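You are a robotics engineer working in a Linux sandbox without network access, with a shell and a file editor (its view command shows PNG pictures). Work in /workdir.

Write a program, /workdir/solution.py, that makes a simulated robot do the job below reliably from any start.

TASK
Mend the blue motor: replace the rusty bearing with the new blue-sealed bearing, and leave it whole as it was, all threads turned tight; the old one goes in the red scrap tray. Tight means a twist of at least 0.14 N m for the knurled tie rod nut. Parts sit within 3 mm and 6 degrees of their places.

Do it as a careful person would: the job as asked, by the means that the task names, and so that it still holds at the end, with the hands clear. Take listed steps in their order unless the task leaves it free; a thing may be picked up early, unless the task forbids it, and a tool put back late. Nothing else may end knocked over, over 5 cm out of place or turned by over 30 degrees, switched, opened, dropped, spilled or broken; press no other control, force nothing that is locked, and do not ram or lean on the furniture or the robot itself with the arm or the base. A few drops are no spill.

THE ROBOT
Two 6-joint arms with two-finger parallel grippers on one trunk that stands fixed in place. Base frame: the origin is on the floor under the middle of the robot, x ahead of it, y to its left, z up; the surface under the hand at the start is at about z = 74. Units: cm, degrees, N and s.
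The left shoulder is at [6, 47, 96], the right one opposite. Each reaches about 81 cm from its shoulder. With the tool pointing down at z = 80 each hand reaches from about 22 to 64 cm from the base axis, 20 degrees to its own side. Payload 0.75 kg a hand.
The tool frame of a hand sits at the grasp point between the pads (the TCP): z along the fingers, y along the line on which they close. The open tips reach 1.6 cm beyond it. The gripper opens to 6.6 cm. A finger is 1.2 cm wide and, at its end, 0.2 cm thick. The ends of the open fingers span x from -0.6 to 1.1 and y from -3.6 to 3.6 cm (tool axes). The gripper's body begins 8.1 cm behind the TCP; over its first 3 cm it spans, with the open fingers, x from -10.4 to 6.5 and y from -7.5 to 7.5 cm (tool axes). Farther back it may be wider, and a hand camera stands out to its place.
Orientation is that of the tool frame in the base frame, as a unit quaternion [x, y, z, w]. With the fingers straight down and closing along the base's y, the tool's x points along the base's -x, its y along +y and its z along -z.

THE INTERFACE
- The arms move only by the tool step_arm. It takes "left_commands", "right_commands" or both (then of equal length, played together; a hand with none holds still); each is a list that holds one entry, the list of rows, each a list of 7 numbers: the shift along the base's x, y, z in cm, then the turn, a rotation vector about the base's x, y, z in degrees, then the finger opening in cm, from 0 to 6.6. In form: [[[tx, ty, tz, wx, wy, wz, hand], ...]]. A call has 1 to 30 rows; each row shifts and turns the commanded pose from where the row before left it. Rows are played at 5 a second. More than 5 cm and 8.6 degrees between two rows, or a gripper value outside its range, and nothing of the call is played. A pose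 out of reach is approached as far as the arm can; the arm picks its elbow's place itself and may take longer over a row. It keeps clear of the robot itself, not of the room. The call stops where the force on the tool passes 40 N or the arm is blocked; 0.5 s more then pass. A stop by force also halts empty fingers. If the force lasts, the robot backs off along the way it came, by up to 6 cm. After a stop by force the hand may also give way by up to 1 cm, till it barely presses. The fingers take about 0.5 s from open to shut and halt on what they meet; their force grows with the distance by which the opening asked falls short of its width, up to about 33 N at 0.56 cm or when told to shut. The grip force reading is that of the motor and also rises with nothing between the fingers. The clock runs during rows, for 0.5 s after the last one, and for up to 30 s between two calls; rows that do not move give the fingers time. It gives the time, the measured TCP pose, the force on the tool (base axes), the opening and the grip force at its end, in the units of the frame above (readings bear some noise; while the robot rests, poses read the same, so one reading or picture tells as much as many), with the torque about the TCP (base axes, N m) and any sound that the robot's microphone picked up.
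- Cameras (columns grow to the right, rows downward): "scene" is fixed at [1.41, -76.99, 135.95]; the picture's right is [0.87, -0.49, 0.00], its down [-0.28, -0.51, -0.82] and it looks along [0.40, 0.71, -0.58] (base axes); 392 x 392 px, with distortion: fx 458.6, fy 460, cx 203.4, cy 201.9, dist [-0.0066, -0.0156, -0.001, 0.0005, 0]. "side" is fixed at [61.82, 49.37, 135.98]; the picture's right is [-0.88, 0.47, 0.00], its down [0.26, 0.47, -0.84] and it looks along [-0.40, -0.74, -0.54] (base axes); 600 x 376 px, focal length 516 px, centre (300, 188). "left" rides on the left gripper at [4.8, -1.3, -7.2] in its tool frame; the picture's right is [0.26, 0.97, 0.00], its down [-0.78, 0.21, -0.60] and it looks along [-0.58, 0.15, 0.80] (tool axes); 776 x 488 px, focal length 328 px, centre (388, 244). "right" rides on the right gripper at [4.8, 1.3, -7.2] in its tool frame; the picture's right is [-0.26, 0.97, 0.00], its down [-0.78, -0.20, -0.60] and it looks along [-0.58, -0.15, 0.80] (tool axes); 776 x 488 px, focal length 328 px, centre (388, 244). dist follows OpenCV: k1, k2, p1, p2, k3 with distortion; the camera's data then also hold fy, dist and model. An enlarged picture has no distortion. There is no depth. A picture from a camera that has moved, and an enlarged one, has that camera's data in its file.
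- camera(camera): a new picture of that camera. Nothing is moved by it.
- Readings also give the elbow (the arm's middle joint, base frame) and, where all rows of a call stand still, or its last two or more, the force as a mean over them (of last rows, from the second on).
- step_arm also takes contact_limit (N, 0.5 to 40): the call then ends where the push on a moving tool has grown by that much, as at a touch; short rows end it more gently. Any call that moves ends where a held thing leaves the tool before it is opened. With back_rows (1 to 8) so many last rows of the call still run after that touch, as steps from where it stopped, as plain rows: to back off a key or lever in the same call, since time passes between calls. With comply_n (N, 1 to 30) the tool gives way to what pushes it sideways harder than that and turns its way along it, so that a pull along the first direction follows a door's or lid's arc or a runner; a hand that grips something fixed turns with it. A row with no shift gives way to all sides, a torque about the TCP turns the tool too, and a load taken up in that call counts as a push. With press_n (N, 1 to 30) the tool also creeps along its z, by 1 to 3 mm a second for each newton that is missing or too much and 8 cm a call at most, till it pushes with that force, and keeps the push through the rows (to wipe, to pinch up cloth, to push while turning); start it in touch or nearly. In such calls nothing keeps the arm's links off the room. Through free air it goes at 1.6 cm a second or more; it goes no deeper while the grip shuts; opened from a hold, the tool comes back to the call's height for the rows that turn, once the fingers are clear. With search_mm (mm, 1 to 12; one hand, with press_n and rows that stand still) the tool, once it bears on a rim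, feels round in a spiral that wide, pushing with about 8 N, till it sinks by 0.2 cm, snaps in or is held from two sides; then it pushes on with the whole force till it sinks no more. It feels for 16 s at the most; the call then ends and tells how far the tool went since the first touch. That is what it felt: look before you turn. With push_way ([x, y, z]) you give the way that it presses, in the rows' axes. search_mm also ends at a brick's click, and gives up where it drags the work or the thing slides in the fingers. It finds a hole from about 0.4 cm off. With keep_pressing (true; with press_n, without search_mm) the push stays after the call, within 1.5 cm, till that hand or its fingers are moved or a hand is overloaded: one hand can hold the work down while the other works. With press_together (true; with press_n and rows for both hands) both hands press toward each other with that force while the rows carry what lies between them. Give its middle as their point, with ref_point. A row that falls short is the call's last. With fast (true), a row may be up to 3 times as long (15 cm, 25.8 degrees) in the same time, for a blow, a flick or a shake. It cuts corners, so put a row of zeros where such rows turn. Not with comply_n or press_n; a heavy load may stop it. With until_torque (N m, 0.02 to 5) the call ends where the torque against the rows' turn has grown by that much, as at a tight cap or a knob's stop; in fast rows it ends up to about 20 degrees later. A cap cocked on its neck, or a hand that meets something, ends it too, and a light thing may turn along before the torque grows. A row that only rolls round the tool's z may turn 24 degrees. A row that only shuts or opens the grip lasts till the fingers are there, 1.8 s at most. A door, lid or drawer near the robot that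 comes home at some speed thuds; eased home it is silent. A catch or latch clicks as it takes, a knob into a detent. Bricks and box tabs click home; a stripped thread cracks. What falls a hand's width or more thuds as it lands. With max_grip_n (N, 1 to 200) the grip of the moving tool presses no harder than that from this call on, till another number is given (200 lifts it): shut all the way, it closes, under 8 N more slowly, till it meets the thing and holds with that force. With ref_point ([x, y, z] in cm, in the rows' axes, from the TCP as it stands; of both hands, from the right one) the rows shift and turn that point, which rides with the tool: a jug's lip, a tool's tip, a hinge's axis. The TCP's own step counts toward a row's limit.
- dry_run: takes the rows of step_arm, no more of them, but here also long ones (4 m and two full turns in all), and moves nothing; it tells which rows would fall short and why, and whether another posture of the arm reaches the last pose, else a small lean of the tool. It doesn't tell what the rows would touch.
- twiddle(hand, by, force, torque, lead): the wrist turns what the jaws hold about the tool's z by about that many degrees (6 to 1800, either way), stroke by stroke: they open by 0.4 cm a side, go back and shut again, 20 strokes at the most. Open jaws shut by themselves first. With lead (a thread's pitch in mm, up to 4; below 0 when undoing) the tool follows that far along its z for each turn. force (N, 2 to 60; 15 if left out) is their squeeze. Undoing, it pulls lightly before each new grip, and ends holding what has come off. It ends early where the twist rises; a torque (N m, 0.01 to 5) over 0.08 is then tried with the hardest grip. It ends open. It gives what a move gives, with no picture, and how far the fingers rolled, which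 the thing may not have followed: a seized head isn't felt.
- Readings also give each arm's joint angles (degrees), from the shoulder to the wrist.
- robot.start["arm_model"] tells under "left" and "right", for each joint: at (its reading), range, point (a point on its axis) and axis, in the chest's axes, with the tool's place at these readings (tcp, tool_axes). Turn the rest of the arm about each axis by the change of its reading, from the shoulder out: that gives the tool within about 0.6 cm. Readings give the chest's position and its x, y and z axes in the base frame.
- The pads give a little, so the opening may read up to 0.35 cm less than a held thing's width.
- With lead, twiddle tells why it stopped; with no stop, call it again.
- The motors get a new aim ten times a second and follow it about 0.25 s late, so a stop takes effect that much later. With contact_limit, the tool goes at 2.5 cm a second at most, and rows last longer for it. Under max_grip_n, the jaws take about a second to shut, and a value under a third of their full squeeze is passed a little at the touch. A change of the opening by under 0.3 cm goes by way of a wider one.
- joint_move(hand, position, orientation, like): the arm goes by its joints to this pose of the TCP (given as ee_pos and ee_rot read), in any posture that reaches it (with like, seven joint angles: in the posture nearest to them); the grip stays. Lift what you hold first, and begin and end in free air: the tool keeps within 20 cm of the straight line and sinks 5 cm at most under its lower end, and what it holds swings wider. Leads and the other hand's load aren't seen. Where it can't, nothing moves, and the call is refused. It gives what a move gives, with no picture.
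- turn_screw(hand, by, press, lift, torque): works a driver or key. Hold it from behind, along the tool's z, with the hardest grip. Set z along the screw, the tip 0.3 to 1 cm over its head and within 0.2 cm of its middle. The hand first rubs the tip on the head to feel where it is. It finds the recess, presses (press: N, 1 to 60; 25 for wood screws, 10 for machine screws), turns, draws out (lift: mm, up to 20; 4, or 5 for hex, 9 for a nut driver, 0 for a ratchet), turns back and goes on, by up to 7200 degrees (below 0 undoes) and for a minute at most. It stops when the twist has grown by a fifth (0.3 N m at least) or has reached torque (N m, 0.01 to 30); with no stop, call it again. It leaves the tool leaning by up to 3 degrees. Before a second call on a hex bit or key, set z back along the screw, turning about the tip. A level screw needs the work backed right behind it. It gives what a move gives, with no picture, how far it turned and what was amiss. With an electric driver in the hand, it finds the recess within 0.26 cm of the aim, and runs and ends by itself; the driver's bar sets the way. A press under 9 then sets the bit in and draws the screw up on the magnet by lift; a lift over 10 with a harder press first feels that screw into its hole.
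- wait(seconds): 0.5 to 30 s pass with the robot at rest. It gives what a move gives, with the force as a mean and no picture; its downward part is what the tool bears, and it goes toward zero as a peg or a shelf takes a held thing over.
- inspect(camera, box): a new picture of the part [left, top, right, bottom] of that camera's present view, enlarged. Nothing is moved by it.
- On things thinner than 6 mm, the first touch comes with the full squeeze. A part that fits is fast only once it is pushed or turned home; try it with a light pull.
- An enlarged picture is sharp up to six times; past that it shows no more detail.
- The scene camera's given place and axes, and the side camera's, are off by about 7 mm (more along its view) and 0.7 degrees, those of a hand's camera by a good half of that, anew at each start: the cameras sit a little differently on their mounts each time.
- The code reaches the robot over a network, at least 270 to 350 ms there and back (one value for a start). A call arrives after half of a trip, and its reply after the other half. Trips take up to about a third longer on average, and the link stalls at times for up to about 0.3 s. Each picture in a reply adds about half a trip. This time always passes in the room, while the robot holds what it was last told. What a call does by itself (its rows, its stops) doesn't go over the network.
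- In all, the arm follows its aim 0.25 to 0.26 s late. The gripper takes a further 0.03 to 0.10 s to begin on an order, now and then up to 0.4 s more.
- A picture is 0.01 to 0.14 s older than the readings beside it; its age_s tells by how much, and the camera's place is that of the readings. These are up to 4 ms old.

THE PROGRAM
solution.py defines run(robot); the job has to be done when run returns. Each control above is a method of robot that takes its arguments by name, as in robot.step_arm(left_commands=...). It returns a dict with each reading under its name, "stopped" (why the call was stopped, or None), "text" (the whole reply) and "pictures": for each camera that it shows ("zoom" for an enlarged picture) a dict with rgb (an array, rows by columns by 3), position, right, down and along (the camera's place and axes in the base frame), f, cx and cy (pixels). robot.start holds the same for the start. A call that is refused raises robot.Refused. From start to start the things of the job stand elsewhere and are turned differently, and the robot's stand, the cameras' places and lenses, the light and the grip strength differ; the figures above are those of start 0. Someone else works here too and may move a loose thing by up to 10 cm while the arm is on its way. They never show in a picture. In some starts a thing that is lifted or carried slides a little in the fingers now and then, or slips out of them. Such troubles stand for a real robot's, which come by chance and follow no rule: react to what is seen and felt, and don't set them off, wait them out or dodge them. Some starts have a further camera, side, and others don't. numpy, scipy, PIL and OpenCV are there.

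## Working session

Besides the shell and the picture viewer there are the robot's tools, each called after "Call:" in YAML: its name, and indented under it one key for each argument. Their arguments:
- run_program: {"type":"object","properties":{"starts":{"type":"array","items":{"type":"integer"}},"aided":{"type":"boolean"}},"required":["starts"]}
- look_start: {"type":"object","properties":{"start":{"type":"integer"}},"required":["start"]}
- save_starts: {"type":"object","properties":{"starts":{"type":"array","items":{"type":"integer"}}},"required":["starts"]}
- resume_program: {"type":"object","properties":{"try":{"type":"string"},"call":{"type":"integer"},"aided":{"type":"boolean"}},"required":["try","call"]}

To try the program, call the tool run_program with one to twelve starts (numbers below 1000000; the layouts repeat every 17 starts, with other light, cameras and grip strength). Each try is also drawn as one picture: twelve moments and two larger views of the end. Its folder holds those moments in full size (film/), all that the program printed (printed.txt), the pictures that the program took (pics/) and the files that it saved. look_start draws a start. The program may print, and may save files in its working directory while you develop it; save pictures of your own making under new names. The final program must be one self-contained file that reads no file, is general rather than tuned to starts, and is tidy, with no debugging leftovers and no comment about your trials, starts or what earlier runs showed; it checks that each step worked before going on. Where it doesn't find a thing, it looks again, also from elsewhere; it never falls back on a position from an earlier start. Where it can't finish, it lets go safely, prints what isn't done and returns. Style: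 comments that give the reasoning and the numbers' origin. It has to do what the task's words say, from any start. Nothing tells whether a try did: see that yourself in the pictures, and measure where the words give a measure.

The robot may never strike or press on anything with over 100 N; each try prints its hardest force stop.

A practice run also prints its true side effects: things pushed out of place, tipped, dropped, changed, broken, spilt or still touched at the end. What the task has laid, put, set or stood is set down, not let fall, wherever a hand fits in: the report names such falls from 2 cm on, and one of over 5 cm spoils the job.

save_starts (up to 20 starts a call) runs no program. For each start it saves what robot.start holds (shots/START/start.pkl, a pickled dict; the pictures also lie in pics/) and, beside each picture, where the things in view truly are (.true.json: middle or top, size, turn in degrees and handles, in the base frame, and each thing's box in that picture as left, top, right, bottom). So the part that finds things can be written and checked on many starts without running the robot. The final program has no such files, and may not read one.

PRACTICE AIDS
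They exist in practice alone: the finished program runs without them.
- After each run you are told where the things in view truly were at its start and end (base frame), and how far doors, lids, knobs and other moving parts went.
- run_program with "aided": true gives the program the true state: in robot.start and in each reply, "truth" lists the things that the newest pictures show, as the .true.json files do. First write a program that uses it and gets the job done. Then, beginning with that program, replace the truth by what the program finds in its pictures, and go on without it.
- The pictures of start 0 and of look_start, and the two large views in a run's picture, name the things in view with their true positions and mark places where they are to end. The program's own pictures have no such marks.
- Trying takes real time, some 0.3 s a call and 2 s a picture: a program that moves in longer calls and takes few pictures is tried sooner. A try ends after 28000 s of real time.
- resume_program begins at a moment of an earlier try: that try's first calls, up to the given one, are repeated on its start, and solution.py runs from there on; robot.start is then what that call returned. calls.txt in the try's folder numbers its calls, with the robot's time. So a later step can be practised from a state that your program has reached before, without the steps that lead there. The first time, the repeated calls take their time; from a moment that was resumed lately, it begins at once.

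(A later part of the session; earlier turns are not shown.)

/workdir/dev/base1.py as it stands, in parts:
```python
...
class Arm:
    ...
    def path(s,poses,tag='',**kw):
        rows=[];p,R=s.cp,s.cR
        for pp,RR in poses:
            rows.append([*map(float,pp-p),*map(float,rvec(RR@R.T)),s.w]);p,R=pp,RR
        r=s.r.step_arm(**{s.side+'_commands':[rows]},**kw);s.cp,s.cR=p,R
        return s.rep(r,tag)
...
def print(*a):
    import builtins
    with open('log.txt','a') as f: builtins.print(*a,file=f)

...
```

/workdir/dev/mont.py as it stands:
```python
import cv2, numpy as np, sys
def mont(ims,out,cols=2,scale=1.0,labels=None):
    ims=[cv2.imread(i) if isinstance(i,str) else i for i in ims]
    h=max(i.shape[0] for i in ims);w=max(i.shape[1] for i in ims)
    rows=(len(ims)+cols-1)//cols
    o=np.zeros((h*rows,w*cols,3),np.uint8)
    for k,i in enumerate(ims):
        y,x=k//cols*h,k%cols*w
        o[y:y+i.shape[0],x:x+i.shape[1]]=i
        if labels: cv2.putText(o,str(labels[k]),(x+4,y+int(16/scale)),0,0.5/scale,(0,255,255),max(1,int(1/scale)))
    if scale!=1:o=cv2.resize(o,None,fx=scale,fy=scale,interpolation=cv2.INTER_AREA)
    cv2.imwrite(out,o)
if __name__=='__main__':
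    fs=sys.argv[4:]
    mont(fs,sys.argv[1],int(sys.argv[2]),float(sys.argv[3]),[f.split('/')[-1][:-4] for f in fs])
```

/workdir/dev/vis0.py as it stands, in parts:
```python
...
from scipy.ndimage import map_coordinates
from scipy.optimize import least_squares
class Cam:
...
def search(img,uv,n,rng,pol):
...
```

```bash
cd /workdir && python3 - <<'EOF'
import pickle,cv2,numpy as np,sys
sys.path.insert(0,'dev')
from mont import mont
L=[l for l in pickle.load(open('runs/004_start2/log.pkl','rb')) if 'pic' in l]
g=lambda a:(255*(np.asarray(a)[...,::-1]/255.)**.55).astype(np.uint8)
ims=[g(L[k]['pic']['rgb']) for k in (0,2)]
for s in (3,7):
    st=pickle.load(open(f'shots/{s}/start.pkl','rb'))
    ims+= [g(st['pictures'][c]['rgb']) for c in('left','right')]
mont(ims,'/tmp/m.png',2,0.9)
EOF
```

```text
(no output)
```

View /tmp/m.png

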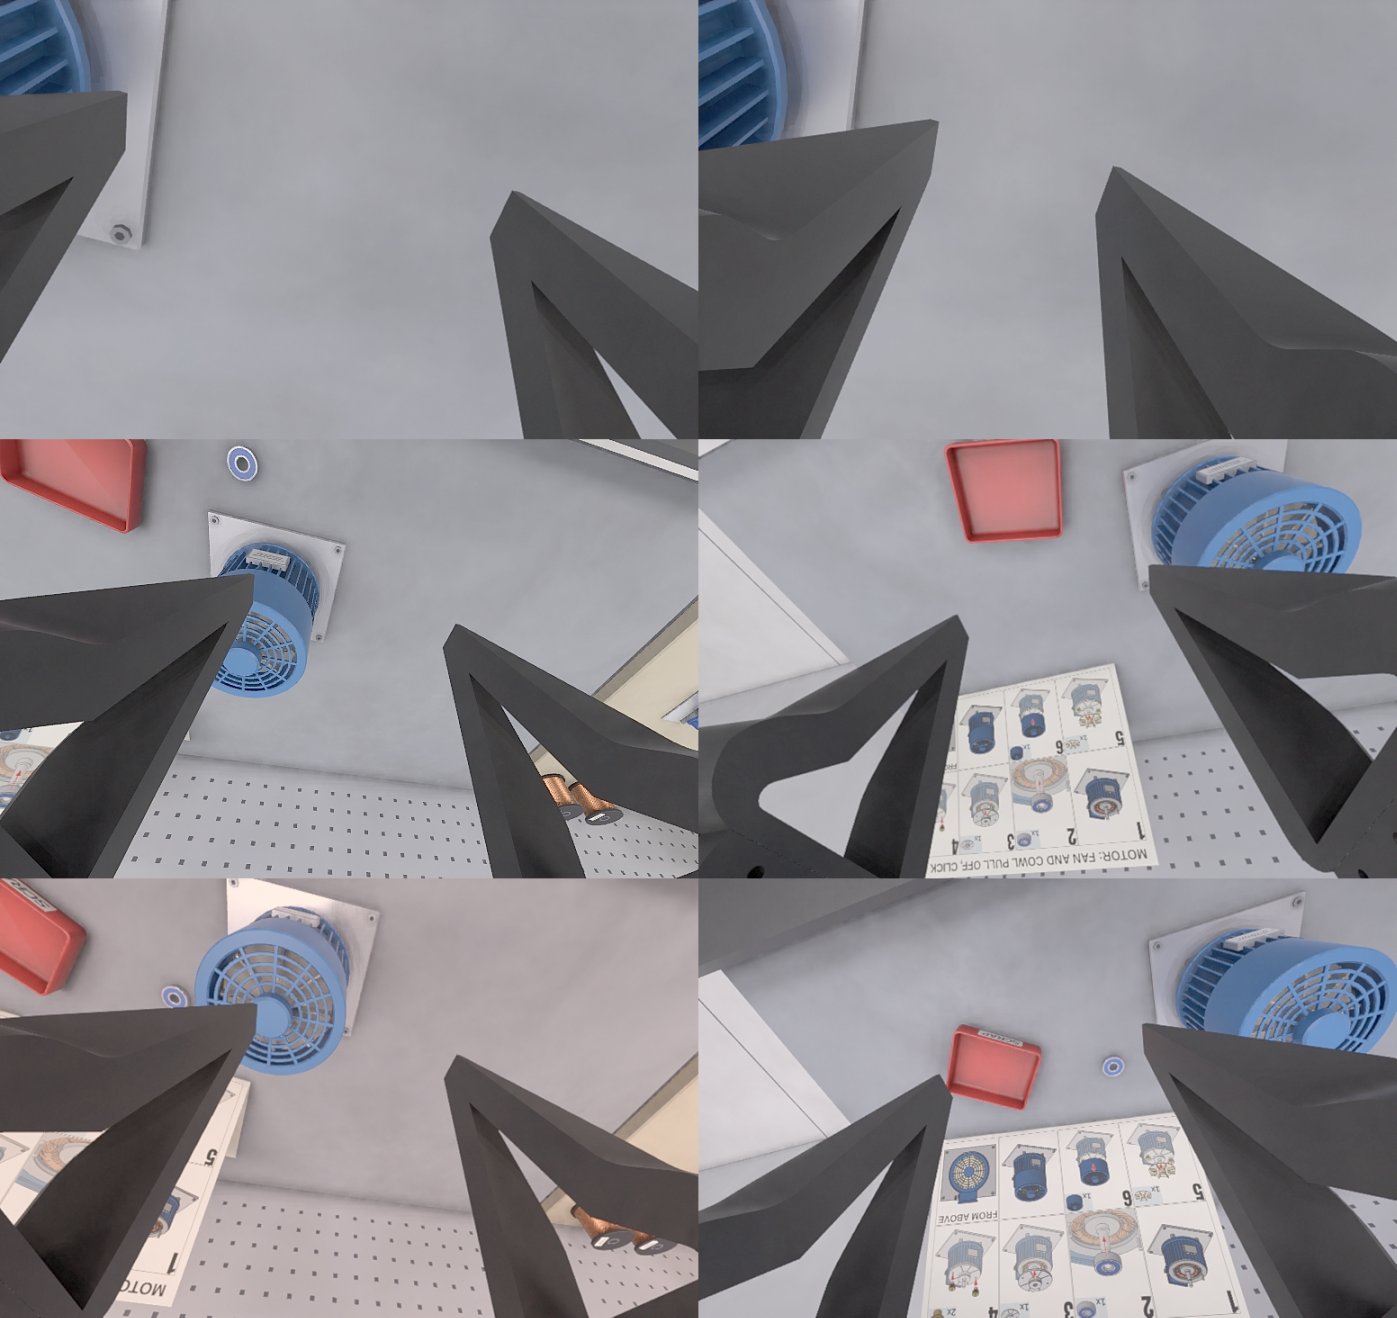

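```bash
mkdir -p /workdir/src && cd /workdir && cat > src/a_head.py <<'EOF'
import re

import cv2
import numpy as np
from scipy.optimize import least_squares

UP = np.array([0.0, 0.0, 1.0])
DOWN = np.diag([-1.0, 1.0, -1.0])   # tool pointing down, closing along the base's y


class Trouble(Exception):
    """A step did not work."""


def turn(vector):
    """Rotation matrix of a rotation vector in degrees."""
    return cv2.Rodrigues(np.radians(np.asarray(vector, float)))[0]


def turn_vector(matrix):
    return Rotation.from_matrix(matrix).as_rotvec(degrees=True)


def norm(vector):
    return float(np.linalg.norm(vector))


def wrap(angle, period=360.0):
    return (angle + period / 2) % period - period / 2
EOF
sed -i 's/^from scipy.optimize import least_squares/from scipy.optimize import least_squares\nfrom scipy.spatial.transform import Rotation/' src/a_head.py
cat > src/b_arm.py <<'EOF'
class Chain:
    """Kinematics of one arm, from the robot's own arm model."""

    def __init__(self, start, side):
        model = start["arm_model"][side]
        chest = np.array(start["chest position"], float)
        self.home = np.array(model["at"], float)[JOINTS]
        self.points = np.array(model["point"], float)[JOINTS] + chest
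        axes = np.array(model["axis"], float)[JOINTS]
        self.axes = axes / np.linalg.norm(axes, axis=1)[:, None]
        self.tcp = np.array(model["tcp"], float) + chest
        self.tool = Rotation.from_matrix(np.array(model["tool_axes"], float).T).as_matrix()
        self.shoulder = self.points[1]

    def forward(self, q):
        """Place, orientation and Jacobian (cm and degrees per degree) of the tool."""
        rot, shift, axes, points = np.eye(3), np.zeros(3), [], []
        for axis, point, angle in zip(self.axes, self.points, q - self.home):
            axes.append(rot @ axis)
            points.append(rot @ point + shift)
            step = turn(axis * angle)
            shift = shift + rot @ (point - step @ point)
            rot = rot @ step
        place, axes = rot @ self.tcp + shift, np.array(axes)
        levers = np.cross(axes, place - np.array(points)).T
        return place, rot @ self.tool, np.vstack([np.radians(levers), axes.T])

    def inverse(self, place, rot, q):
        q = np.array(q, float)
        for _ in range(40):
            now, now_rot, jacobian = self.forward(q)
            miss = np.r_[place - now, turn_vector(rot @ now_rot.T)]
            if np.abs(miss).max() < 1e-3:
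                break
            step = np.linalg.solve(jacobian.T @ jacobian + 1e-5 * np.eye(6), jacobian.T @ miss)
            q += step * min(1.0, 12.0 / np.abs(step).max())
            q[2] = max(q[2], STRAIGHTEST_ELBOW)
        return q


JOINTS = [0, 1, 3, 4, 5, 6]   # the third of the seven readings is no joint of this arm
STRAIGHTEST_ELBOW = 6.0
SAG = np.array([0.0, 2.4, 1.3, 0.0, 4.0, 0.0])
FRICTION = np.array([0.13, 0.10, 0.42, 0.17, 0.15, 0.15])
FRICTION_BY_LEVER = np.array([0.0, 1.45, 0.0, 0.0, 0.0, 0.0])
GIVE = np.degrees(1.0 / np.array([65.0, 400.0, 300.0, 15.0, 55.0, 15.0]))
WORTH_MOVING = np.array([0.05, 0.06, 0.08, 0.15, 0.12, 0.25])
LEARNING = np.array([0.3, 0.6, 0.6, 0.3, 0.3, 0.2])


class Arm:
    """One arm: moves that make up for the sag and the friction of its joints."""

    def __init__(self, robot, side):
        self.robot, self.side = robot, side
        self.chain = Chain(robot.start, side)
        self.lag = {-1: np.zeros(6), 1: np.zeros(6)}
        self.read(robot.start)
        self.aim = (self.place, self.rot)
        self.opening = 6.6

    def read(self, reply):
        value = lambda name: np.array(reply[f"{self.side}_{name}"], float)
        self.reply = reply
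        self.place = value("ee_pos")
        self.rot = Rotation.from_quat(value("ee_rot")).as_matrix()
        self.q = self.chain.inverse(self.place, self.rot, value("joint angles")[JOINTS])
        self.width = float(value("gripper_width"))
        self.force = value("mean force" if f"{self.side}_mean force" in reply else "force")
        self.torque = value("ft_torque")
        self.stopped = reply.get("stopped")
        self.heard = " ".join(line for line in reply.get("text", "").split("\n") if line.startswith("heard"))

    def jump(self, place, rot):
        reply = self.robot.joint_move(hand=self.side, position=[float(v) for v in place],
                                      orientation=[float(v) for v in Rotation.from_matrix(rot).as_quat()])
        self.read(reply)
        self.aim = (self.place, self.rot) if self.stopped else (np.array(place, float), rot)

    def play(self, poses, **options):
        """Command these (place, orientation, opening) in turn. False if the robot stopped."""
        rows, aims = [], [self.aim]
        for place, rot, opening in poses:
            old_place, old_rot = aims[-1]
            shift, spin = place - old_place, turn_vector(rot @ old_rot.T)
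            pure_roll = norm(shift) < 1e-6 and norm(np.cross(spin, old_rot[:, 2])) < 1e-3
            parts = int(max(1, np.ceil(norm(shift) / 4.8), np.ceil(norm(spin) / (24.01 if pure_roll else 8.4))))
            for k in range(1, parts + 1):
                rows.append([float(v) for v in (*(shift / parts), *(spin / parts), opening)])
                aims.append((old_place + shift * k / parts, turn(spin * k / parts) @ old_rot))
        for first in range(0, len(rows), 30):
            batch = rows[first:first + 30]
            self.read(self.robot.step_arm(**{f"{self.side}_commands": [batch]}, **options))
            self.aim, self.opening = aims[first + len(batch)], batch[-1][6]
            if self.stopped:
                self.aim = self.aim_after_stop(aims[first:first + len(batch) + 1])
                return False
        return True

    def aim_after_stop(self, aims):
        row = re.search(r"row (\d+)", self.stopped)
        if "row's line" not in self.stopped or not row:
            return self.place, self.rot
        row = min(int(row.group(1)), len(aims) - 1)
        (old_place, _), (place, rot) = aims[row - 1], aims[row]
        way = (place - old_place) / max(norm(place - old_place), 1e-9)
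        return place + way * ((self.place - place) @ way), rot

    def lead(self, q, way, push=None):
        """How far the joints' aims must lie beyond q for them to get there, moving that way."""
        levers = np.degrees(self.chain.forward(q)[2][:3]) / 100.0
        friction = FRICTION + FRICTION_BY_LEVER * np.abs(levers[2])
        learnt = (self.lag[1] * (1 + way) + self.lag[-1] * (1 - way)) / 2
        lead = SAG * levers[2] + friction * way + learnt
        return lead if push is None else lead + GIVE * (levers.T @ push)

    def aim_for(self, q, way=np.zeros(6), push=None):
        return self.chain.forward(q + self.lead(q, way, push))[:2]

    def glide(self, place, rot=None, pace=2.5, push=None, opening=None, rest=1, learn=False, **options):
        """One straight move, of at most pace cm a row, that ends gently."""
        place = np.array(place, float)
        rot = self.rot if rot is None else rot
        opening = self.opening if opening is None else opening
        origin, origin_rot, origin_q = self.place, self.rot, self.q
        spin = turn_vector(rot @ origin_rot.T)
        count = int(max(1, np.ceil(norm(place - origin) / pace), np.ceil(norm(spin) / 7.5)))
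        shares = np.cumsum([0.5] + [1.0] * (count - 1) + [0.3, 0.2] if count > 1 else [0.6, 0.4]) / count
        shares /= shares[-1]
        poses, q, passed, way = [], origin_q, origin_q, np.zeros(6)
        for share in shares:
            q = self.chain.inverse(origin + share * (place - origin), turn(share * spin) @ origin_rot, q)
            moving = np.abs(q - passed) > WORTH_MOVING
            way, passed = np.where(moving, np.sign(q - passed), way), np.where(moving, q, passed)
            poses.append((*self.aim_for(q, way, push), opening))
        done = self.play(poses + poses[-1:] * rest, **options)
        if done and learn:
            for sign in (-1, 1):
                self.lag[sign] = np.clip(self.lag[sign] + LEARNING * (q - self.q) * (way == sign), -0.6, 0.6)
        return done

    def move(self, place, rot=None, within=None, **options):
        """A move through free air, corrected until the tool lies within so many cm of the place."""
        rot = self.rot if rot is None else rot
        for _ in range(4 if within else 1):
            if not self.glide(place, rot, learn=bool(within), **options):
                raise Trouble(f"the {self.side} arm was stopped: {self.stopped}")
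            miss = (self.place - place) * [1.0, 1.0, 0.6]
            if within and norm(miss) < within and norm(turn_vector(rot @ self.rot.T)) < 0.8:
                break

    def grip(self, opening, rows=3, **options):
        """Open or shut the fingers, with the joints' aims in the middle of their friction."""
        aim = self.aim_for(self.q)
        return self.play([(*aim, self.opening)] + [(*aim, opening)] * rows, **options)

    def rolled(self, angle, opening, step=24.0):
        """Poses that roll the aim about its own axis, anticlockwise seen from above."""
        place, rot = self.aim
        count = int(np.ceil(abs(angle) / step))
        return [(place, turn(-rot[:, 2] * angle * k / count) @ rot, opening) for k in range(1, count + 1)]
EOF
cat > dev/ex.py <<'EOF'
# exploration helpers on top of src
import sys,pickle,builtins,glob
for _f in sorted(glob.glob('/workdir/src/[ab]_*.py')): exec(compile(open(_f).read(),_f,'exec'))
np.set_printoptions(suppress=True,precision=2,linewidth=200)
def log(*a):
    with open('log.txt','a') as f: builtins.print(*a,file=f)
PICS=[]
def st(a,tag='',*names):
    T=[(t['name'][:7],t['centre'],t['yaw'],t['tilt']) for t in a.reply.get('truth',[]) if any(n in t['name'] for n in names) and not('cowl' in t['name'] and 'cowl' not in names)]
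    log(tag,'t%.0f'%a.reply['clock'],a.place,'F',a.force.round(0),'Tz',a.torque[2],'w',a.width,(a.stopped or '')[:200],a.heard,T or '')
def tr(a,name,k=0): return [t for t in a.reply['truth'] if name in t['name'] and (name=='cowl' or 'cowl' not in t['name'])][k]
def pic(a,box=None,cam=None,tag=''):
    cam=cam or a.side
    r=a.robot.inspect(camera=cam,box=box) if box else a.robot.camera(camera=cam)
    PICS.append(dict(tag=tag,pic=list(r['pictures'].values())[0],cam=cam,truth=r.get('truth'),last=a.reply))
def dump(): pickle.dump(PICS,open('log.pkl','wb'))
def resume(robot,side='left',w=6.6):
    robot.start=robot.step_arm(**{side+'_commands':[[[0,0,0,0,0,0,w]]]})
    robot.start['arm_model']=(S0:=pickle.load(open('/workdir/shots/2/start.pkl','rb')))['arm_model']
    a=Arm(robot,side);a.opening=w;a.jump(a.place,a.rot);return a
RV=turn([2,-1.5,-.9])@DOWN
OFF=np.array([.15,0,-.15])
def over(a,xy,z=95,R=RV,**k):
    if a.place[2]<z-1:a.move([*a.place[:2],z])
    a.move([xy[0],xy[1],z],R,**k)
def setdown(a,xy,z,w,name):
    over(a,xy);a.move([*xy,z+1.2],RV,within=.2);a.glide([*xy,z-.15],RV,pace=.3,push=np.array([0,0,-2.]));st(a,'down',name)
    a.grip(w);st(a,'open',name);a.move([*xy,z+6],RV)
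def unscrew(a,first=0):
    for k in range(12):
        a.grip(0)
        if not a.play(a.rolled(288,0)):raise Trouble(a.stopped)
        st(a,'turn','nut');p,aim=a.place,a.aim
        if k>=first:
            a.glide(p+[0,0,.9],a.rot,pace=.4);st(a,'pull','nut')
            if a.place[2]>p[2]+.5 and a.width>1.8:return
            a.play([(*aim,0)]*2)
        a.play([(*aim,3.2)]*2+a.rolled(-288,3.2))
    raise Trouble
EOF
cat > solution.py <<'EOF'
exec(open('/workdir/dev/ex.py').read())
def run(robot):
  try:
    a=resume(robot)
    over(a,[37.15,10.5],93,opening=3.3);a.grip(3.3)
    a.play(a.rolled(-180,3.3));R=turn(-RV[:,2]*-180)@RV
    a.move([37.15,10.5,88.5],R,within=.15);a.move([37.15,10.5,86.9],R,within=.1);st(a,'at','nut')
    unscrew(a)
    a.move(a.place+[0,0,5]);a.play(a.rolled(-108,0));st(a,'up','nut');pic(a,[238,50,538,240])
    setdown(a,(38,47),76.1,3.3,'nut')
    over(a,[37.15,15],opening=5.2)
    a.move([37.15,15,91],RV,within=.1);pic(a)
    a.move([37.15,15,86.7],RV,within=.1);a.grip(0);st(a,'grip','shield');pic(a)
    p=a.place
    for k in range(1,5):
        ok=a.glide(p+[0,0,k*.9],RV,pace=.3);st(a,'lift','shield','rusty')
        if not ok or a.place[2]<p[2]+k*.9-.6: raise Trouble
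    a.move(p+[0,0,8],RV);st(a,'up','shield');pic(a);pic(a,[150,120,270,240],cam='scene')
    setdown(a,(24,45),76.7,5.2,'shield');pic(a)
    over(a,[37.15,15],opening=6.6);pic(a)
    a.move([37.15,15,91],RV,within=.1);pic(a);pic(a,[288,60,488,186])
    log(a.reply['truth'])
  finally:
    dump()
EOF
```

```text
(no output)
```

Call:
resume_program:
  try: "013_start2"
  call: 206
  aided: true

```text
start 2: the program crashed; ended at 472 s after 46 calls; force stops 0; side effects: none; picture: runs/017_start2/film.png
truly, at the start (base frame, cm): blue-sealed bearing middle [38.3, 0.1, 74.5], turned 3.0 degrees; end shield middle [37.0, 15.0, 85.0], turned -90.0 degrees; knurled tie rod nut middle [37.0, 19.5, 85.6], turned -90.0 degrees; knurled tie rod nut middle [37.0, 10.5, 85.6], turned -90.0 degrees; cream fan middle [37.0, 15.0, 88.3], turned -90.0 degrees; blue fan cowl middle [37.0, 15.0, 87.5], turned -90.0 degrees; scrap top [33.8, -16.3, 74.4], turned -65.0 degrees; red scrap tray middle [33.8, -16.3, 75.5], turned -65.0 degrees
truly, at the end (base frame, cm): blue-sealed bearing middle [38.3, 0.1, 74.5], turned 3.0 degrees; end shield middle [23.8, 45.1, 75.0], turned -89.0 degrees; knurled tie rod nut middle [43.8, 47.4, 75.0], turned -58.0 degrees; knurled tie rod nut middle [37.9, 47.2, 75.0], turned -148.0 degrees; cream fan middle [31.7, 33.3, 75.3], turned -89.0 degrees; blue fan cowl middle [44.8, 33.0, 77.9], turned -90.0 degrees; rusty bearing middle [37.0, 15.0, 84.9], turned -90.0 degrees; scrap top [33.8, -16.3, 74.4], turned -65.0 degrees; red scrap tray middle [33.8, -16.3, 75.5], turned -65.0 degrees
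Traceback (most recent call last):
  File "solution.py", line 19, in run
    setdown(a,(24,45),76.7,5.2,'shield');pic(a)
    ~~~~~~~^^^^^^^^^^^^^^^^^^^^^^^^^^^^^
  File "<string>", line 27, in setdown
  File "/workdir/src/b_arm.py", line 147, in move
    raise Trouble(f"the {self.side} arm was stopped: {self.stopped}")
<run_path>.Trouble: the left arm was stopped: stopped in row 10 (left hand): the held thing left the tool; the commanded pose is now the measured one
```

```bash
cd /workdir && cat runs/017_start2/log.txt | cut -c1-250; ls runs/017_start2/pics; python3 dev/mont.py /tmp/m.png 2 0.9 $(ls runs/017_start2/pics/*.png | tail -8)
```

```text
at t386 [37.09 10.52 86.78] F [ 1. -1.  3.] Tz 0.06 w 3.29   [('knurled', [43.8, 47.4, 75.0], -58.0, 0), ('knurled', [37.0, 10.5, 85.9], 174.0, 0)]
turn t391 [37.12 10.53 86.75] F [-0.  0. -3.] Tz -0.01 w 2.05   [('knurled', [43.8, 47.4, 75.0], -58.0, 0), ('knurled', [37.0, 10.5, 86.0], 102.0, 0)]
pull t393 [37.05 10.6  86.95] F [  2.  -2. -17.] Tz 0.0 w 2.05   [('knurled', [43.8, 47.4, 75.0], -58.0, 0), ('knurled', [37.0, 10.5, 86.0], 106.0, 0)]
turn t404 [37.15 10.49 86.95] F [ 4. -4.  2.] Tz -0.09 w 2.08   [('knurled', [43.8, 47.4, 75.0], -58.0, 0), ('knurled', [37.0, 10.5, 86.1], 33.0, 0)]
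pull t406 [37.08 10.55 87.17] F [  1.   0. -18.] Tz 0.01 w 2.08   [('knurled', [43.8, 47.4, 75.0], -58.0, 0), ('knurled', [37.0, 10.5, 86.1], 34.0, 0)]
turn t416 [37.17 10.42 87.14] F [ 2. -2.  1.] Tz -0.01 w 2.04   [('knurled', [43.8, 47.4, 75.0], -58.0, 0), ('knurled', [37.0, 10.5, 86.1], -40.0, 0)]
pull t418 [37.13 10.49 87.81] F [ 0. -1. -5.] Tz -0.01 w 2.04   [('knurled', [43.8, 47.4, 75.0], -58.0, 0), ('knurled', [37.0, 10.5, 86.8], -40.0, 0)]
up t422 [37.13 10.44 92.88] F [ 2. -2. -4.] Tz 0.03 w 2.04   [('knurled', [43.8, 47.4, 75.0], -58.0, 0), ('knurled', [37.0, 10.5, 91.9], -148.0, 0)]
down t434 [37.86 47.01 76.25] F [-1.  0. 17.] Tz 0.07 w 2.04   [('knurled', [43.8, 47.4, 75.0], -58.0, 0), ('knurled', [37.9, 47.2, 75.0], -148.0, 0)]
open t436 [37.85 46.98 76.18] F [2. 0. 0.] Tz 0.01 w 3.33   [('knurled', [43.8, 47.4, 75.0], -58.0, 0), ('knurled', [37.9, 47.2, 75.0], -148.0, 0)]
grip t451 [37.1  15.03 86.77] F [ 2. -3.  0.] Tz 0.02 w 4.12   [('end shi', [37.0, 15.0, 85.0], -90.0, 0)]
lift t454 [37.04 15.05 87.44] F [ 1. -2. -6.] Tz -0.01 w 4.12   [('end shi', [37.0, 15.1, 85.7], -90.0, 0), ('rusty b', [37.0, 15.0, 84.9], -90.0, 0)]
lift t456 [37.05 15.05 88.31] F [-0. -1. -6.] Tz 0.01 w 4.12   [('end shi', [37.0, 15.1, 86.5], -90.0, 0), ('rusty b', [37.0, 15.0, 84.9], -90.0, 0)]
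lift t458 [36.99 15.12 89.24] F [ 0. -0. -8.] Tz 0.02 w 4.12   [('end shi', [36.9, 15.1, 87.5], -90.0, 1), ('rusty b', [37.0, 15.0, 84.9], -90.0, 0)]
lift t461 [37.06 15.1  90.25] F [-1. -0. -6.] Tz 0.0 w 4.12   [('end shi', [37.0, 15.1, 88.5], -90.0, 0), ('rusty b', [37.0, 15.0, 84.9], -90.0, 0)]
up t462 [36.94 15.03 94.56] F [-0. -1. -6.] Tz -0.04 w 4.12   [('end shi', [36.9, 15.1, 92.8], -90.0, 1)]
253_zoom.json
253_zoom.png
279_zoom.json
279_zoom.png
290_left.json
290_left.png
293_left.json
293_left.png
299_left.json
299_left.png
300_zoom.json
300_zoom.png
```

View /tmp/m.png

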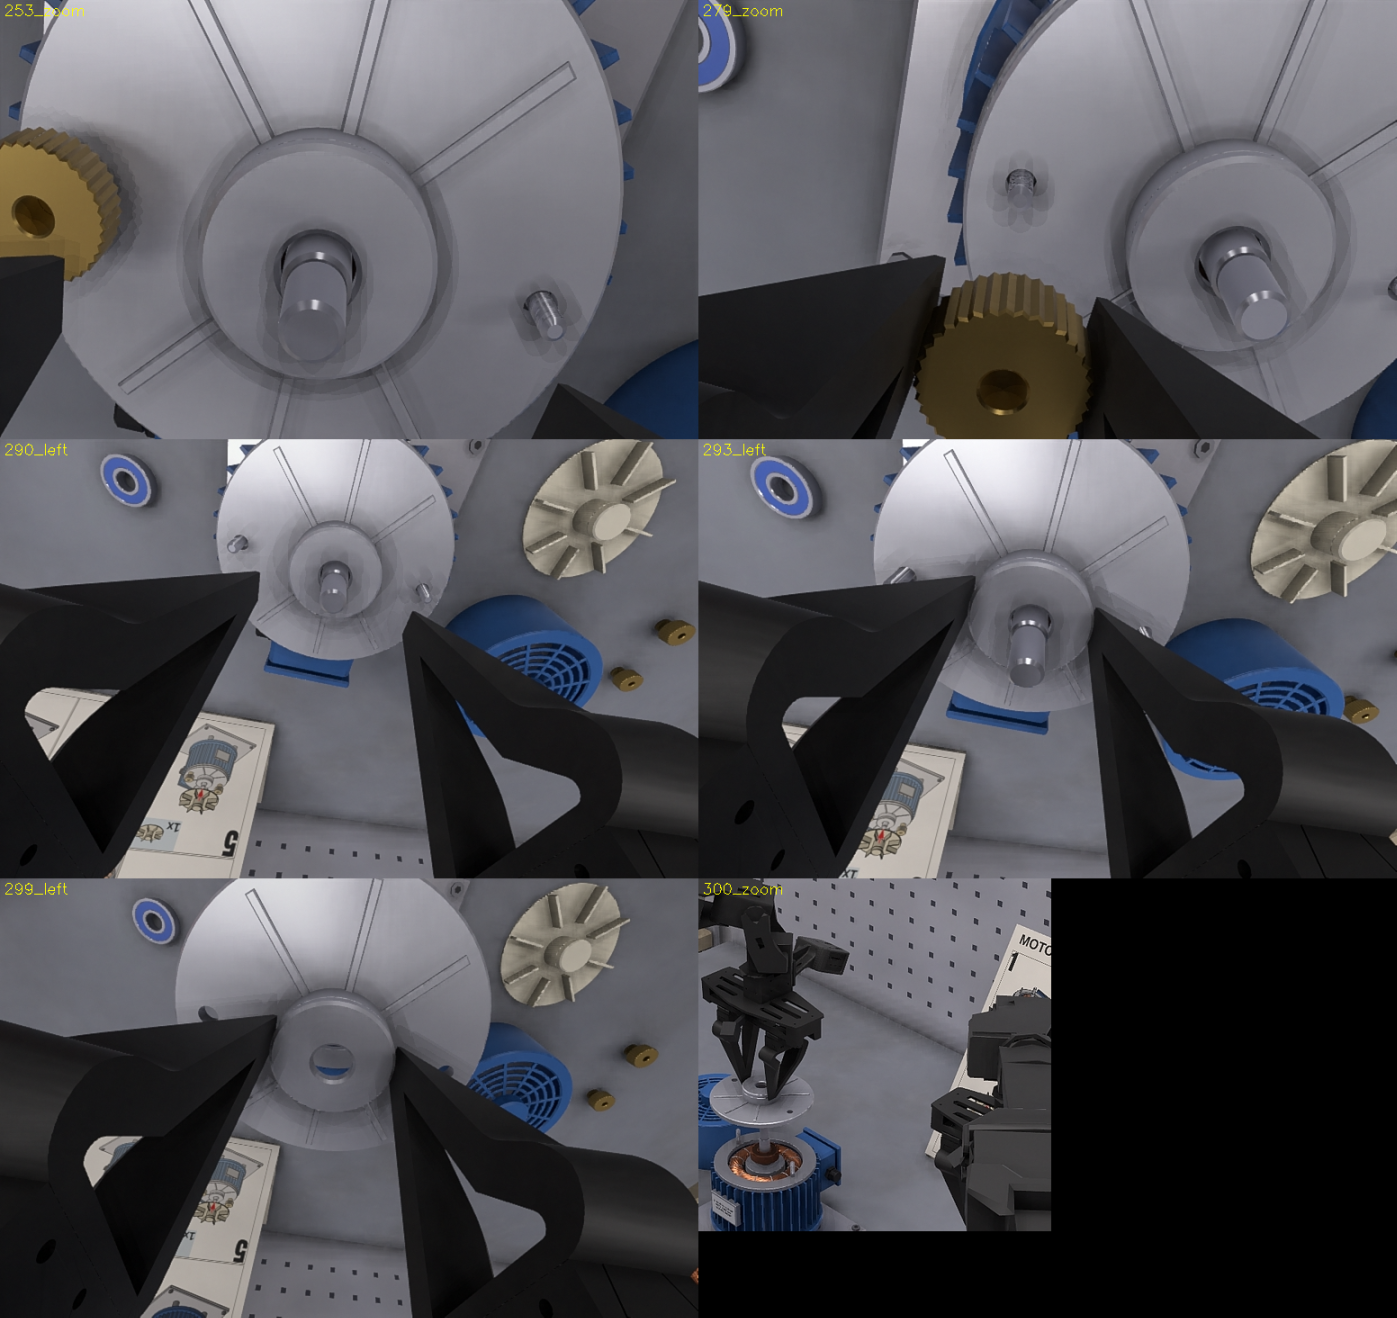

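```bash
cd /workdir && ls runs/017_start2/film; tail -5 runs/017_start2/calls.txt; python3 dev/mont.py /tmp/m2.png 2 1 $(ls runs/017_start2/film/* | tail -2)
```

```text
00_373s.png
01_373s.png
02_394s.png
03_394s.png
04_416s.png
05_416s.png
06_441s.png
07_441s.png
08_468s.png
09_468s.png
10_472s.png
11_472s.png
248 462.5 s step_arm
249 462.9 s camera
250 463.4 s inspect
251 467.9 s step_arm
252 471.5 s step_arm
```

View /tmp/m2.png

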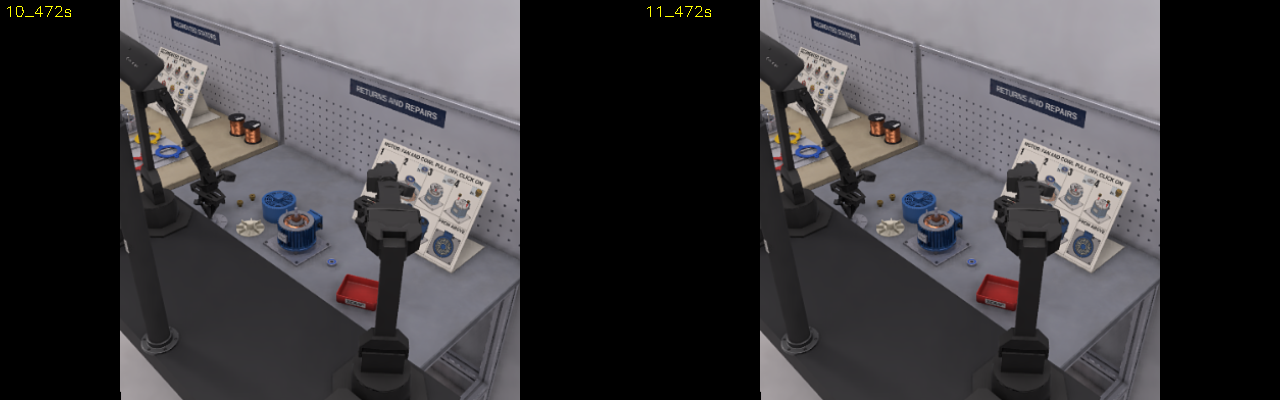

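```bash
cd /workdir && cat > dev/spy.py <<'EOF'
import pickle,builtins,numpy as np,cv2
class Spy:
    """dev wrapper: logs every call"""
    def __init__(s,robot):
        s._r=robot;s.start=robot.start;s.Refused=robot.Refused;s.n=0;s.calls=[];s.pics=[]
    def __getattr__(s,name):
        f=getattr(s._r,name)
        def g(**k):
            r=f(**k);s.n+=1
            if r.get('pictures'):
                for c,p in r['pictures'].items():
                    q=dict(p);q['rgb']=cv2.imencode('.png',np.asarray(p['rgb']))[1]
                    s.pics.append(dict(n=s.n,cam=k.get('camera'),pic=q,truth=r.get('truth'),last=getattr(s,'last',None)))
                line=f"{s.n} {name} {k} pic{len(s.pics)-1}"
            else:
                s.last={a:b for a,b in r.items() if a not in('pictures','text')}
                side=k.get('hand') or ('left' if 'left_commands' in k else 'right')
                rows=k.get(side+'_commands',[[]])[0]
                d=np.sum(rows,0)[:6].round(2).tolist() if rows else ''
                o={a:b for a,b in k.items() if 'commands' not in a and a!='hand'}
                ex=[l for l in r['text'].split('\n') if not l.startswith(('left','right','chest','clock','stopped','stops so'))]
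                line=f"{s.n} {side[0]} t{r.get('clock')} n{len(rows)} {d} {rows[-1][6] if rows else ''} {o or ''} -> {r.get(side+'_ee_pos')} F{r.get(side+'_mean force',r.get(side+'_force'))} Tz{r.get(side+'_ft_torque',[0,0,0])[2]} w{r.get(side+'_gripper_width')} g{r.get(side+'_gripper_force')} {r.get('stopped') or ''} {ex or ''}"
                s.calls.append(dict(n=s.n,name=name,k=k,r=s.last))
            with open('spy.txt','a') as fh: fh.write(line+'\n')
            return r
        return g
    def dump(s): pickle.dump(dict(calls=s.calls,pics=s.pics),open('spy.pkl','wb'))
EOF
cat >> dev/ex.py <<'EOF'
sys.path.insert(0,'/workdir/dev')
from spy import Spy
def insert(a,xy,R,zs,name,push=0):
    for z in zs:
        ok=a.glide([*xy,z],R,pace=.25);st(a,'ins %.2f'%z,*name)
        if not ok or a.place[2]>z+.35: return False
    return True
EOF
cat > solution.py <<'EOF'
exec(open('/workdir/dev/ex.py').read())
def run(robot):
  robot=Spy(robot)
  try:
    a=resume(robot)
    over(a,[37.15,10.5],93,opening=3.3);a.grip(3.3)
    a.play(a.rolled(-180,3.3));R=turn(-RV[:,2]*-180)@RV
    a.move([37.15,10.5,88.5],R,within=.15);a.move([37.15,10.5,86.9],R,within=.1)
    unscrew(a,2)
    a.move(a.place+[0,0,5]);a.play(a.rolled(-108,0))
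    setdown(a,(38,47),76.3,3.3,'nut')
    over(a,[37.15,15],opening=5.2)
    a.move([37.15,15,88],RV,within=.1)
    a.move([37.15,15,86.3],RV,within=.1);a.grip(0);st(a,'grip','shield')
    p=a.place
    a.move(p+[0,0,2],RV,pace=.5);a.move(p+[0,0,8],RV);st(a,'up','shield');pic(a)
    setdown(a,(27,45),76.4,5.2,'shield');pic(a)
    over(a,[37.15,15],opening=4.4);pic(a)
    a.move([37.15,15,90],RV,within=.1);pic(a);pic(a,[238,50,538,240])
    a.move([37.15,15,86.05],RV,within=.1);a.grip(0);st(a,'grip','rusty');pic(a,[238,50,538,240])
    p=a.place
    for k in (.8,1.6,2.4,4,6):
        ok=a.glide(p+[0,0,k],RV,pace=.3);st(a,'lift','rusty')
        if not ok or a.place[2]<p[2]+k-.9: raise Trouble
    pic(a,[238,50,538,240]);pic(a,[150,140,250,240],cam='scene')
    setdown(a,(25,22),75.75,4.4,'rusty');pic(a,[238,50,538,240])
    over(a,[37.15,15],92);pic(a,[238,50,538,240])
    over(a,[37,3],92);a.move([38.4,.1,80],RV,within=.1);pic(a,[238,50,538,240])
    a.move([38.4,.1,75.75],RV,within=.1,pace=1);a.grip(0);st(a,'grip','sealed');pic(a,[238,50,538,240])
    a.move([37.5,1,92],RV);over(a,[37.15,15],92);a.move([37.15,15,91.2],RV,within=.1);st(a,'hover','sealed');pic(a,[238,50,538,240])
    t=tr(a,'sealed')['centre'];xy=a.place[:2]+[37,15]-t[:2];h=a.place[2]-t[2]
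    insert(a,xy,RV,np.array([89.7,89.2,88.5,87.5,86.5,85.8,85.4,85.1,84.9,84.7,84.4])+h,['sealed'])
    a.grip(4.4);st(a,'open','sealed');a.move([*xy,91],RV);st(a,'up','sealed');pic(a,[238,50,538,240])
  finally:
    dump();robot.dump()
EOF
```

```text
(no output)
```

Call:
resume_program:
  try: "013_start2"
  call: 206
  aided: true

```text
start 2: the program ran to its end; ended at 575 s after 103 calls; force stops 0; side effects: none; picture: runs/018_start2/film.png
truly, at the start (base frame, cm): blue-sealed bearing middle [38.3, 0.1, 74.5], turned 3.0 degrees; end shield middle [37.0, 15.0, 85.0], turned -90.0 degrees; knurled tie rod nut middle [37.0, 19.5, 85.6], turned -90.0 degrees; knurled tie rod nut middle [37.0, 10.5, 85.6], turned -90.0 degrees; cream fan middle [37.0, 15.0, 88.3], turned -90.0 degrees; blue fan cowl middle [37.0, 15.0, 87.5], turned -90.0 degrees; scrap top [33.8, -16.3, 74.4], turned -65.0 degrees; red scrap tray middle [33.8, -16.3, 75.5], turned -65.0 degrees
truly, at the end (base frame, cm): blue-sealed bearing middle [37.0, 15.0, 84.9], turned 3.0 degrees; end shield middle [26.9, 45.2, 75.0], turned -89.0 degrees; knurled tie rod nut middle [43.8, 47.4, 75.0], turned -58.0 degrees; knurled tie rod nut middle [38.0, 47.2, 75.0], turned -149.0 degrees; cream fan middle [31.7, 33.3, 75.3], turned -89.0 degrees; blue fan cowl middle [44.8, 33.0, 77.9], turned -90.0 degrees; rusty bearing middle [24.9, 22.0, 74.5], turned -90.0 degrees; scrap top [33.8, -16.3, 74.4], turned -65.0 degrees; red scrap tray middle [33.8, -16.3, 75.5], turned -65.0 degrees; leaflet middle [70.9, -8.0, 87.3], turned -90.0 degrees
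```

```bash
cd /workdir && cat runs/018_start2/log.txt | cut -c1-200; ls runs/018_start2/pics | wc -l; python3 dev/mont.py /tmp/m.png 3 0.8 $(ls runs/018_start2/pics/*.png | tail -12)
```

```text
turn t393 [37.12 10.42 86.82] F [ 5. -5.  3.] Tz 0.02 w 2.04   [('knurled', [43.8, 47.4, 75.0], -58.0, 0), ('knurled', [37.0, 10.5, 86.0], 103.0, 0)]
turn t402 [37.15 10.38 86.85] F [ 2. -3.  2.] Tz -0.04 w 2.07   [('knurled', [43.8, 47.4, 75.0], -58.0, 0), ('knurled', [37.0, 10.5, 86.1], 30.0, 0)]
turn t411 [37.11 10.4  86.95] F [ 1. -2.  1.] Tz 0.03 w 2.04   [('knurled', [43.8, 47.4, 75.0], -58.0, 0), ('knurled', [37.0, 10.5, 86.1], -43.0, 0)]
pull t413 [37.06 10.45 87.77] F [ 0. -1. -6.] Tz 0.0 w 2.04   [('knurled', [43.8, 47.4, 75.0], -58.0, 0), ('knurled', [36.9, 10.6, 87.0], -43.0, 0)]
down t428 [37.9  47.05 76.32] F [-3.  0. 12.] Tz 0.05 w 2.04   [('knurled', [43.8, 47.4, 75.0], -58.0, 0), ('knurled', [38.0, 47.2, 75.1], -149.0, 2)]
open t430 [37.72 47.08 76.33] F [-3.  0. -1.] Tz -0.05 w 3.32   [('knurled', [43.8, 47.4, 75.0], -58.0, 0), ('knurled', [38.0, 47.2, 75.0], -149.0, 0)]
grip t452 [37.23 14.96 86.3 ] F [ 2. -2. -0.] Tz 0.02 w 4.1   [('end shi', [37.1, 15.0, 85.0], -90.0, 0)]
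up t456 [37.23 15.13 94.18] F [ 1. -1. -6.] Tz -0.07 w 4.1   [('end shi', [37.0, 15.1, 92.9], -91.0, 1)]
down t466 [26.97 45.02 76.45] F [-1.  3. 20.] Tz 0.04 w 4.1   [('end shi', [26.9, 45.2, 75.0], -89.0, 0)]
open t468 [26.87 44.95 76.45] F [ 0.  0. -2.] Tz 0.09 w 5.23   [('end shi', [26.9, 45.2, 75.0], -89.0, 0)]
grip t486 [37.08 14.98 86.01] F [ 3. -2.  1.] Tz 0.02 w 3.04   [('rusty b', [37.0, 15.0, 84.9], -90.0, 1)]
lift t489 [37.12 14.97 86.81] F [ 0.  1. -5.] Tz 0.06 w 3.04   [('rusty b', [37.0, 15.0, 85.7], -90.0, 0)]
lift t491 [37.13 14.99 87.66] F [ 2. -2. -4.] Tz 0.03 w 3.04   [('rusty b', [37.0, 15.0, 86.6], -91.0, 1)]
lift t493 [37.04 14.96 88.38] F [ 2. -2. -6.] Tz 0.01 w 3.04   [('rusty b', [36.9, 15.0, 87.3], -91.0, 1)]
lift t496 [37.04 14.94 89.95] F [ 1. -2. -4.] Tz -0.04 w 3.04   [('rusty b', [36.9, 15.0, 88.9], -91.0, 1)]
lift t499 [37.02 14.93 91.97] F [ 1. -0. -4.] Tz 0.02 w 3.04   [('rusty b', [36.9, 14.9, 90.9], -91.0, 1)]
down t513 [25.   21.99 75.65] F [-3.  4.  7.] Tz 0.01 w 3.04   [('rusty b', [24.9, 22.0, 74.5], -90.0, 1)]
open t515 [24.97 21.9  75.65] F [ 1. -2. -0.] Tz -0.03 w 4.46   [('rusty b', [24.9, 22.0, 74.5], -90.0, 0)]
grip t539 [38.39  0.02 75.71] F [  7. -11.   0.] Tz 0.02 w 3.04   [('blue-se', [38.3, 0.0, 74.5], 3.0, 0)]
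hover t548 [37.12 14.99 91.31] F [-0. -1.  2.] Tz 0.0 w 3.04   [('blue-se', [37.0, 15.0, 90.0], 3.0, 1)]
ins 91.01 t551 [37.02 15.01 90.95] F [ 1. -2.  2.] Tz 0.0 w 3.04   [('blue-se', [36.9, 15.0, 89.6], 3.0, 0)]
ins 90.51 t553 [37.02 14.98 90.51] F [ 0. -1.  2.] Tz 0.01 w 3.04   [('blue-se', [36.9, 15.0, 89.2], 3.0, 0)]
ins 89.81 t555 [37.05 15.   89.76] F [ 0. -1.  3.] Tz 0.03 w 3.04   [('blue-se', [36.9, 15.0, 88.4], 3.0, 0)]
ins 88.81 t557 [37.12 14.92 88.89] F [ 1. -1.  3.] Tz 0.05 w 3.04   [('blue-se', [37.0, 14.9, 87.6], 3.0, 1)]
ins 87.81 t559 [37.07 15.01 87.86] F [-1.  1.  2.] Tz 0.02 w 3.04   [('blue-se', [37.0, 15.0, 86.5], 3.0, 0)]
ins 87.11 t562 [37.08 14.98 87.07] F [ 0. -1.  2.] Tz 0.01 w 3.04   [('blue-se', [37.0, 15.0, 85.7], 3.0, 1)]
ins 86.71 t564 [37.05 15.01 86.68] F [-1. -1.  2.] Tz 0.05 w 3.04   [('blue-se', [37.0, 15.0, 85.4], 3.0, 1)]
ins 86.41 t566 [37.09 15.   86.49] F [-1. -0.  3.] Tz 0.03 w 3.04   [('blue-se', [37.0, 15.0, 85.1], 3.0, 1)]
ins 86.21 t567 [37.09 14.98 86.24] F [-1.  1.  5.] Tz -0.01 w 3.04   [('blue-se', [37.0, 15.0, 84.9], 3.0, 0)]
ins 86.01 t569 [37.1  14.96 86.23] F [-2.  3. 11.] Tz 0.06 w 3.04   [('blue-se', [37.0, 15.0, 84.9], 3.0, 0)]
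ins 85.71 t571 [37.11 14.97 86.22] F [-2.  2. 15.] Tz 0.07 w 3.04   [('blue-se', [37.0, 15.0, 84.9], 3.0, 0)]
open t573 [37.04 14.93 86.23] F [ 4. -5. -2.] Tz 0.02 w 4.43   [('blue-se', [37.0, 15.0, 84.9], 3.0, 0)]
up t575 [36.87 15.06 91.14] F [-0. -0. -5.] Tz -0.05 w 4.43   [('blue-se', [37.0, 15.0, 84.9], 3.0, 0)]
30
```

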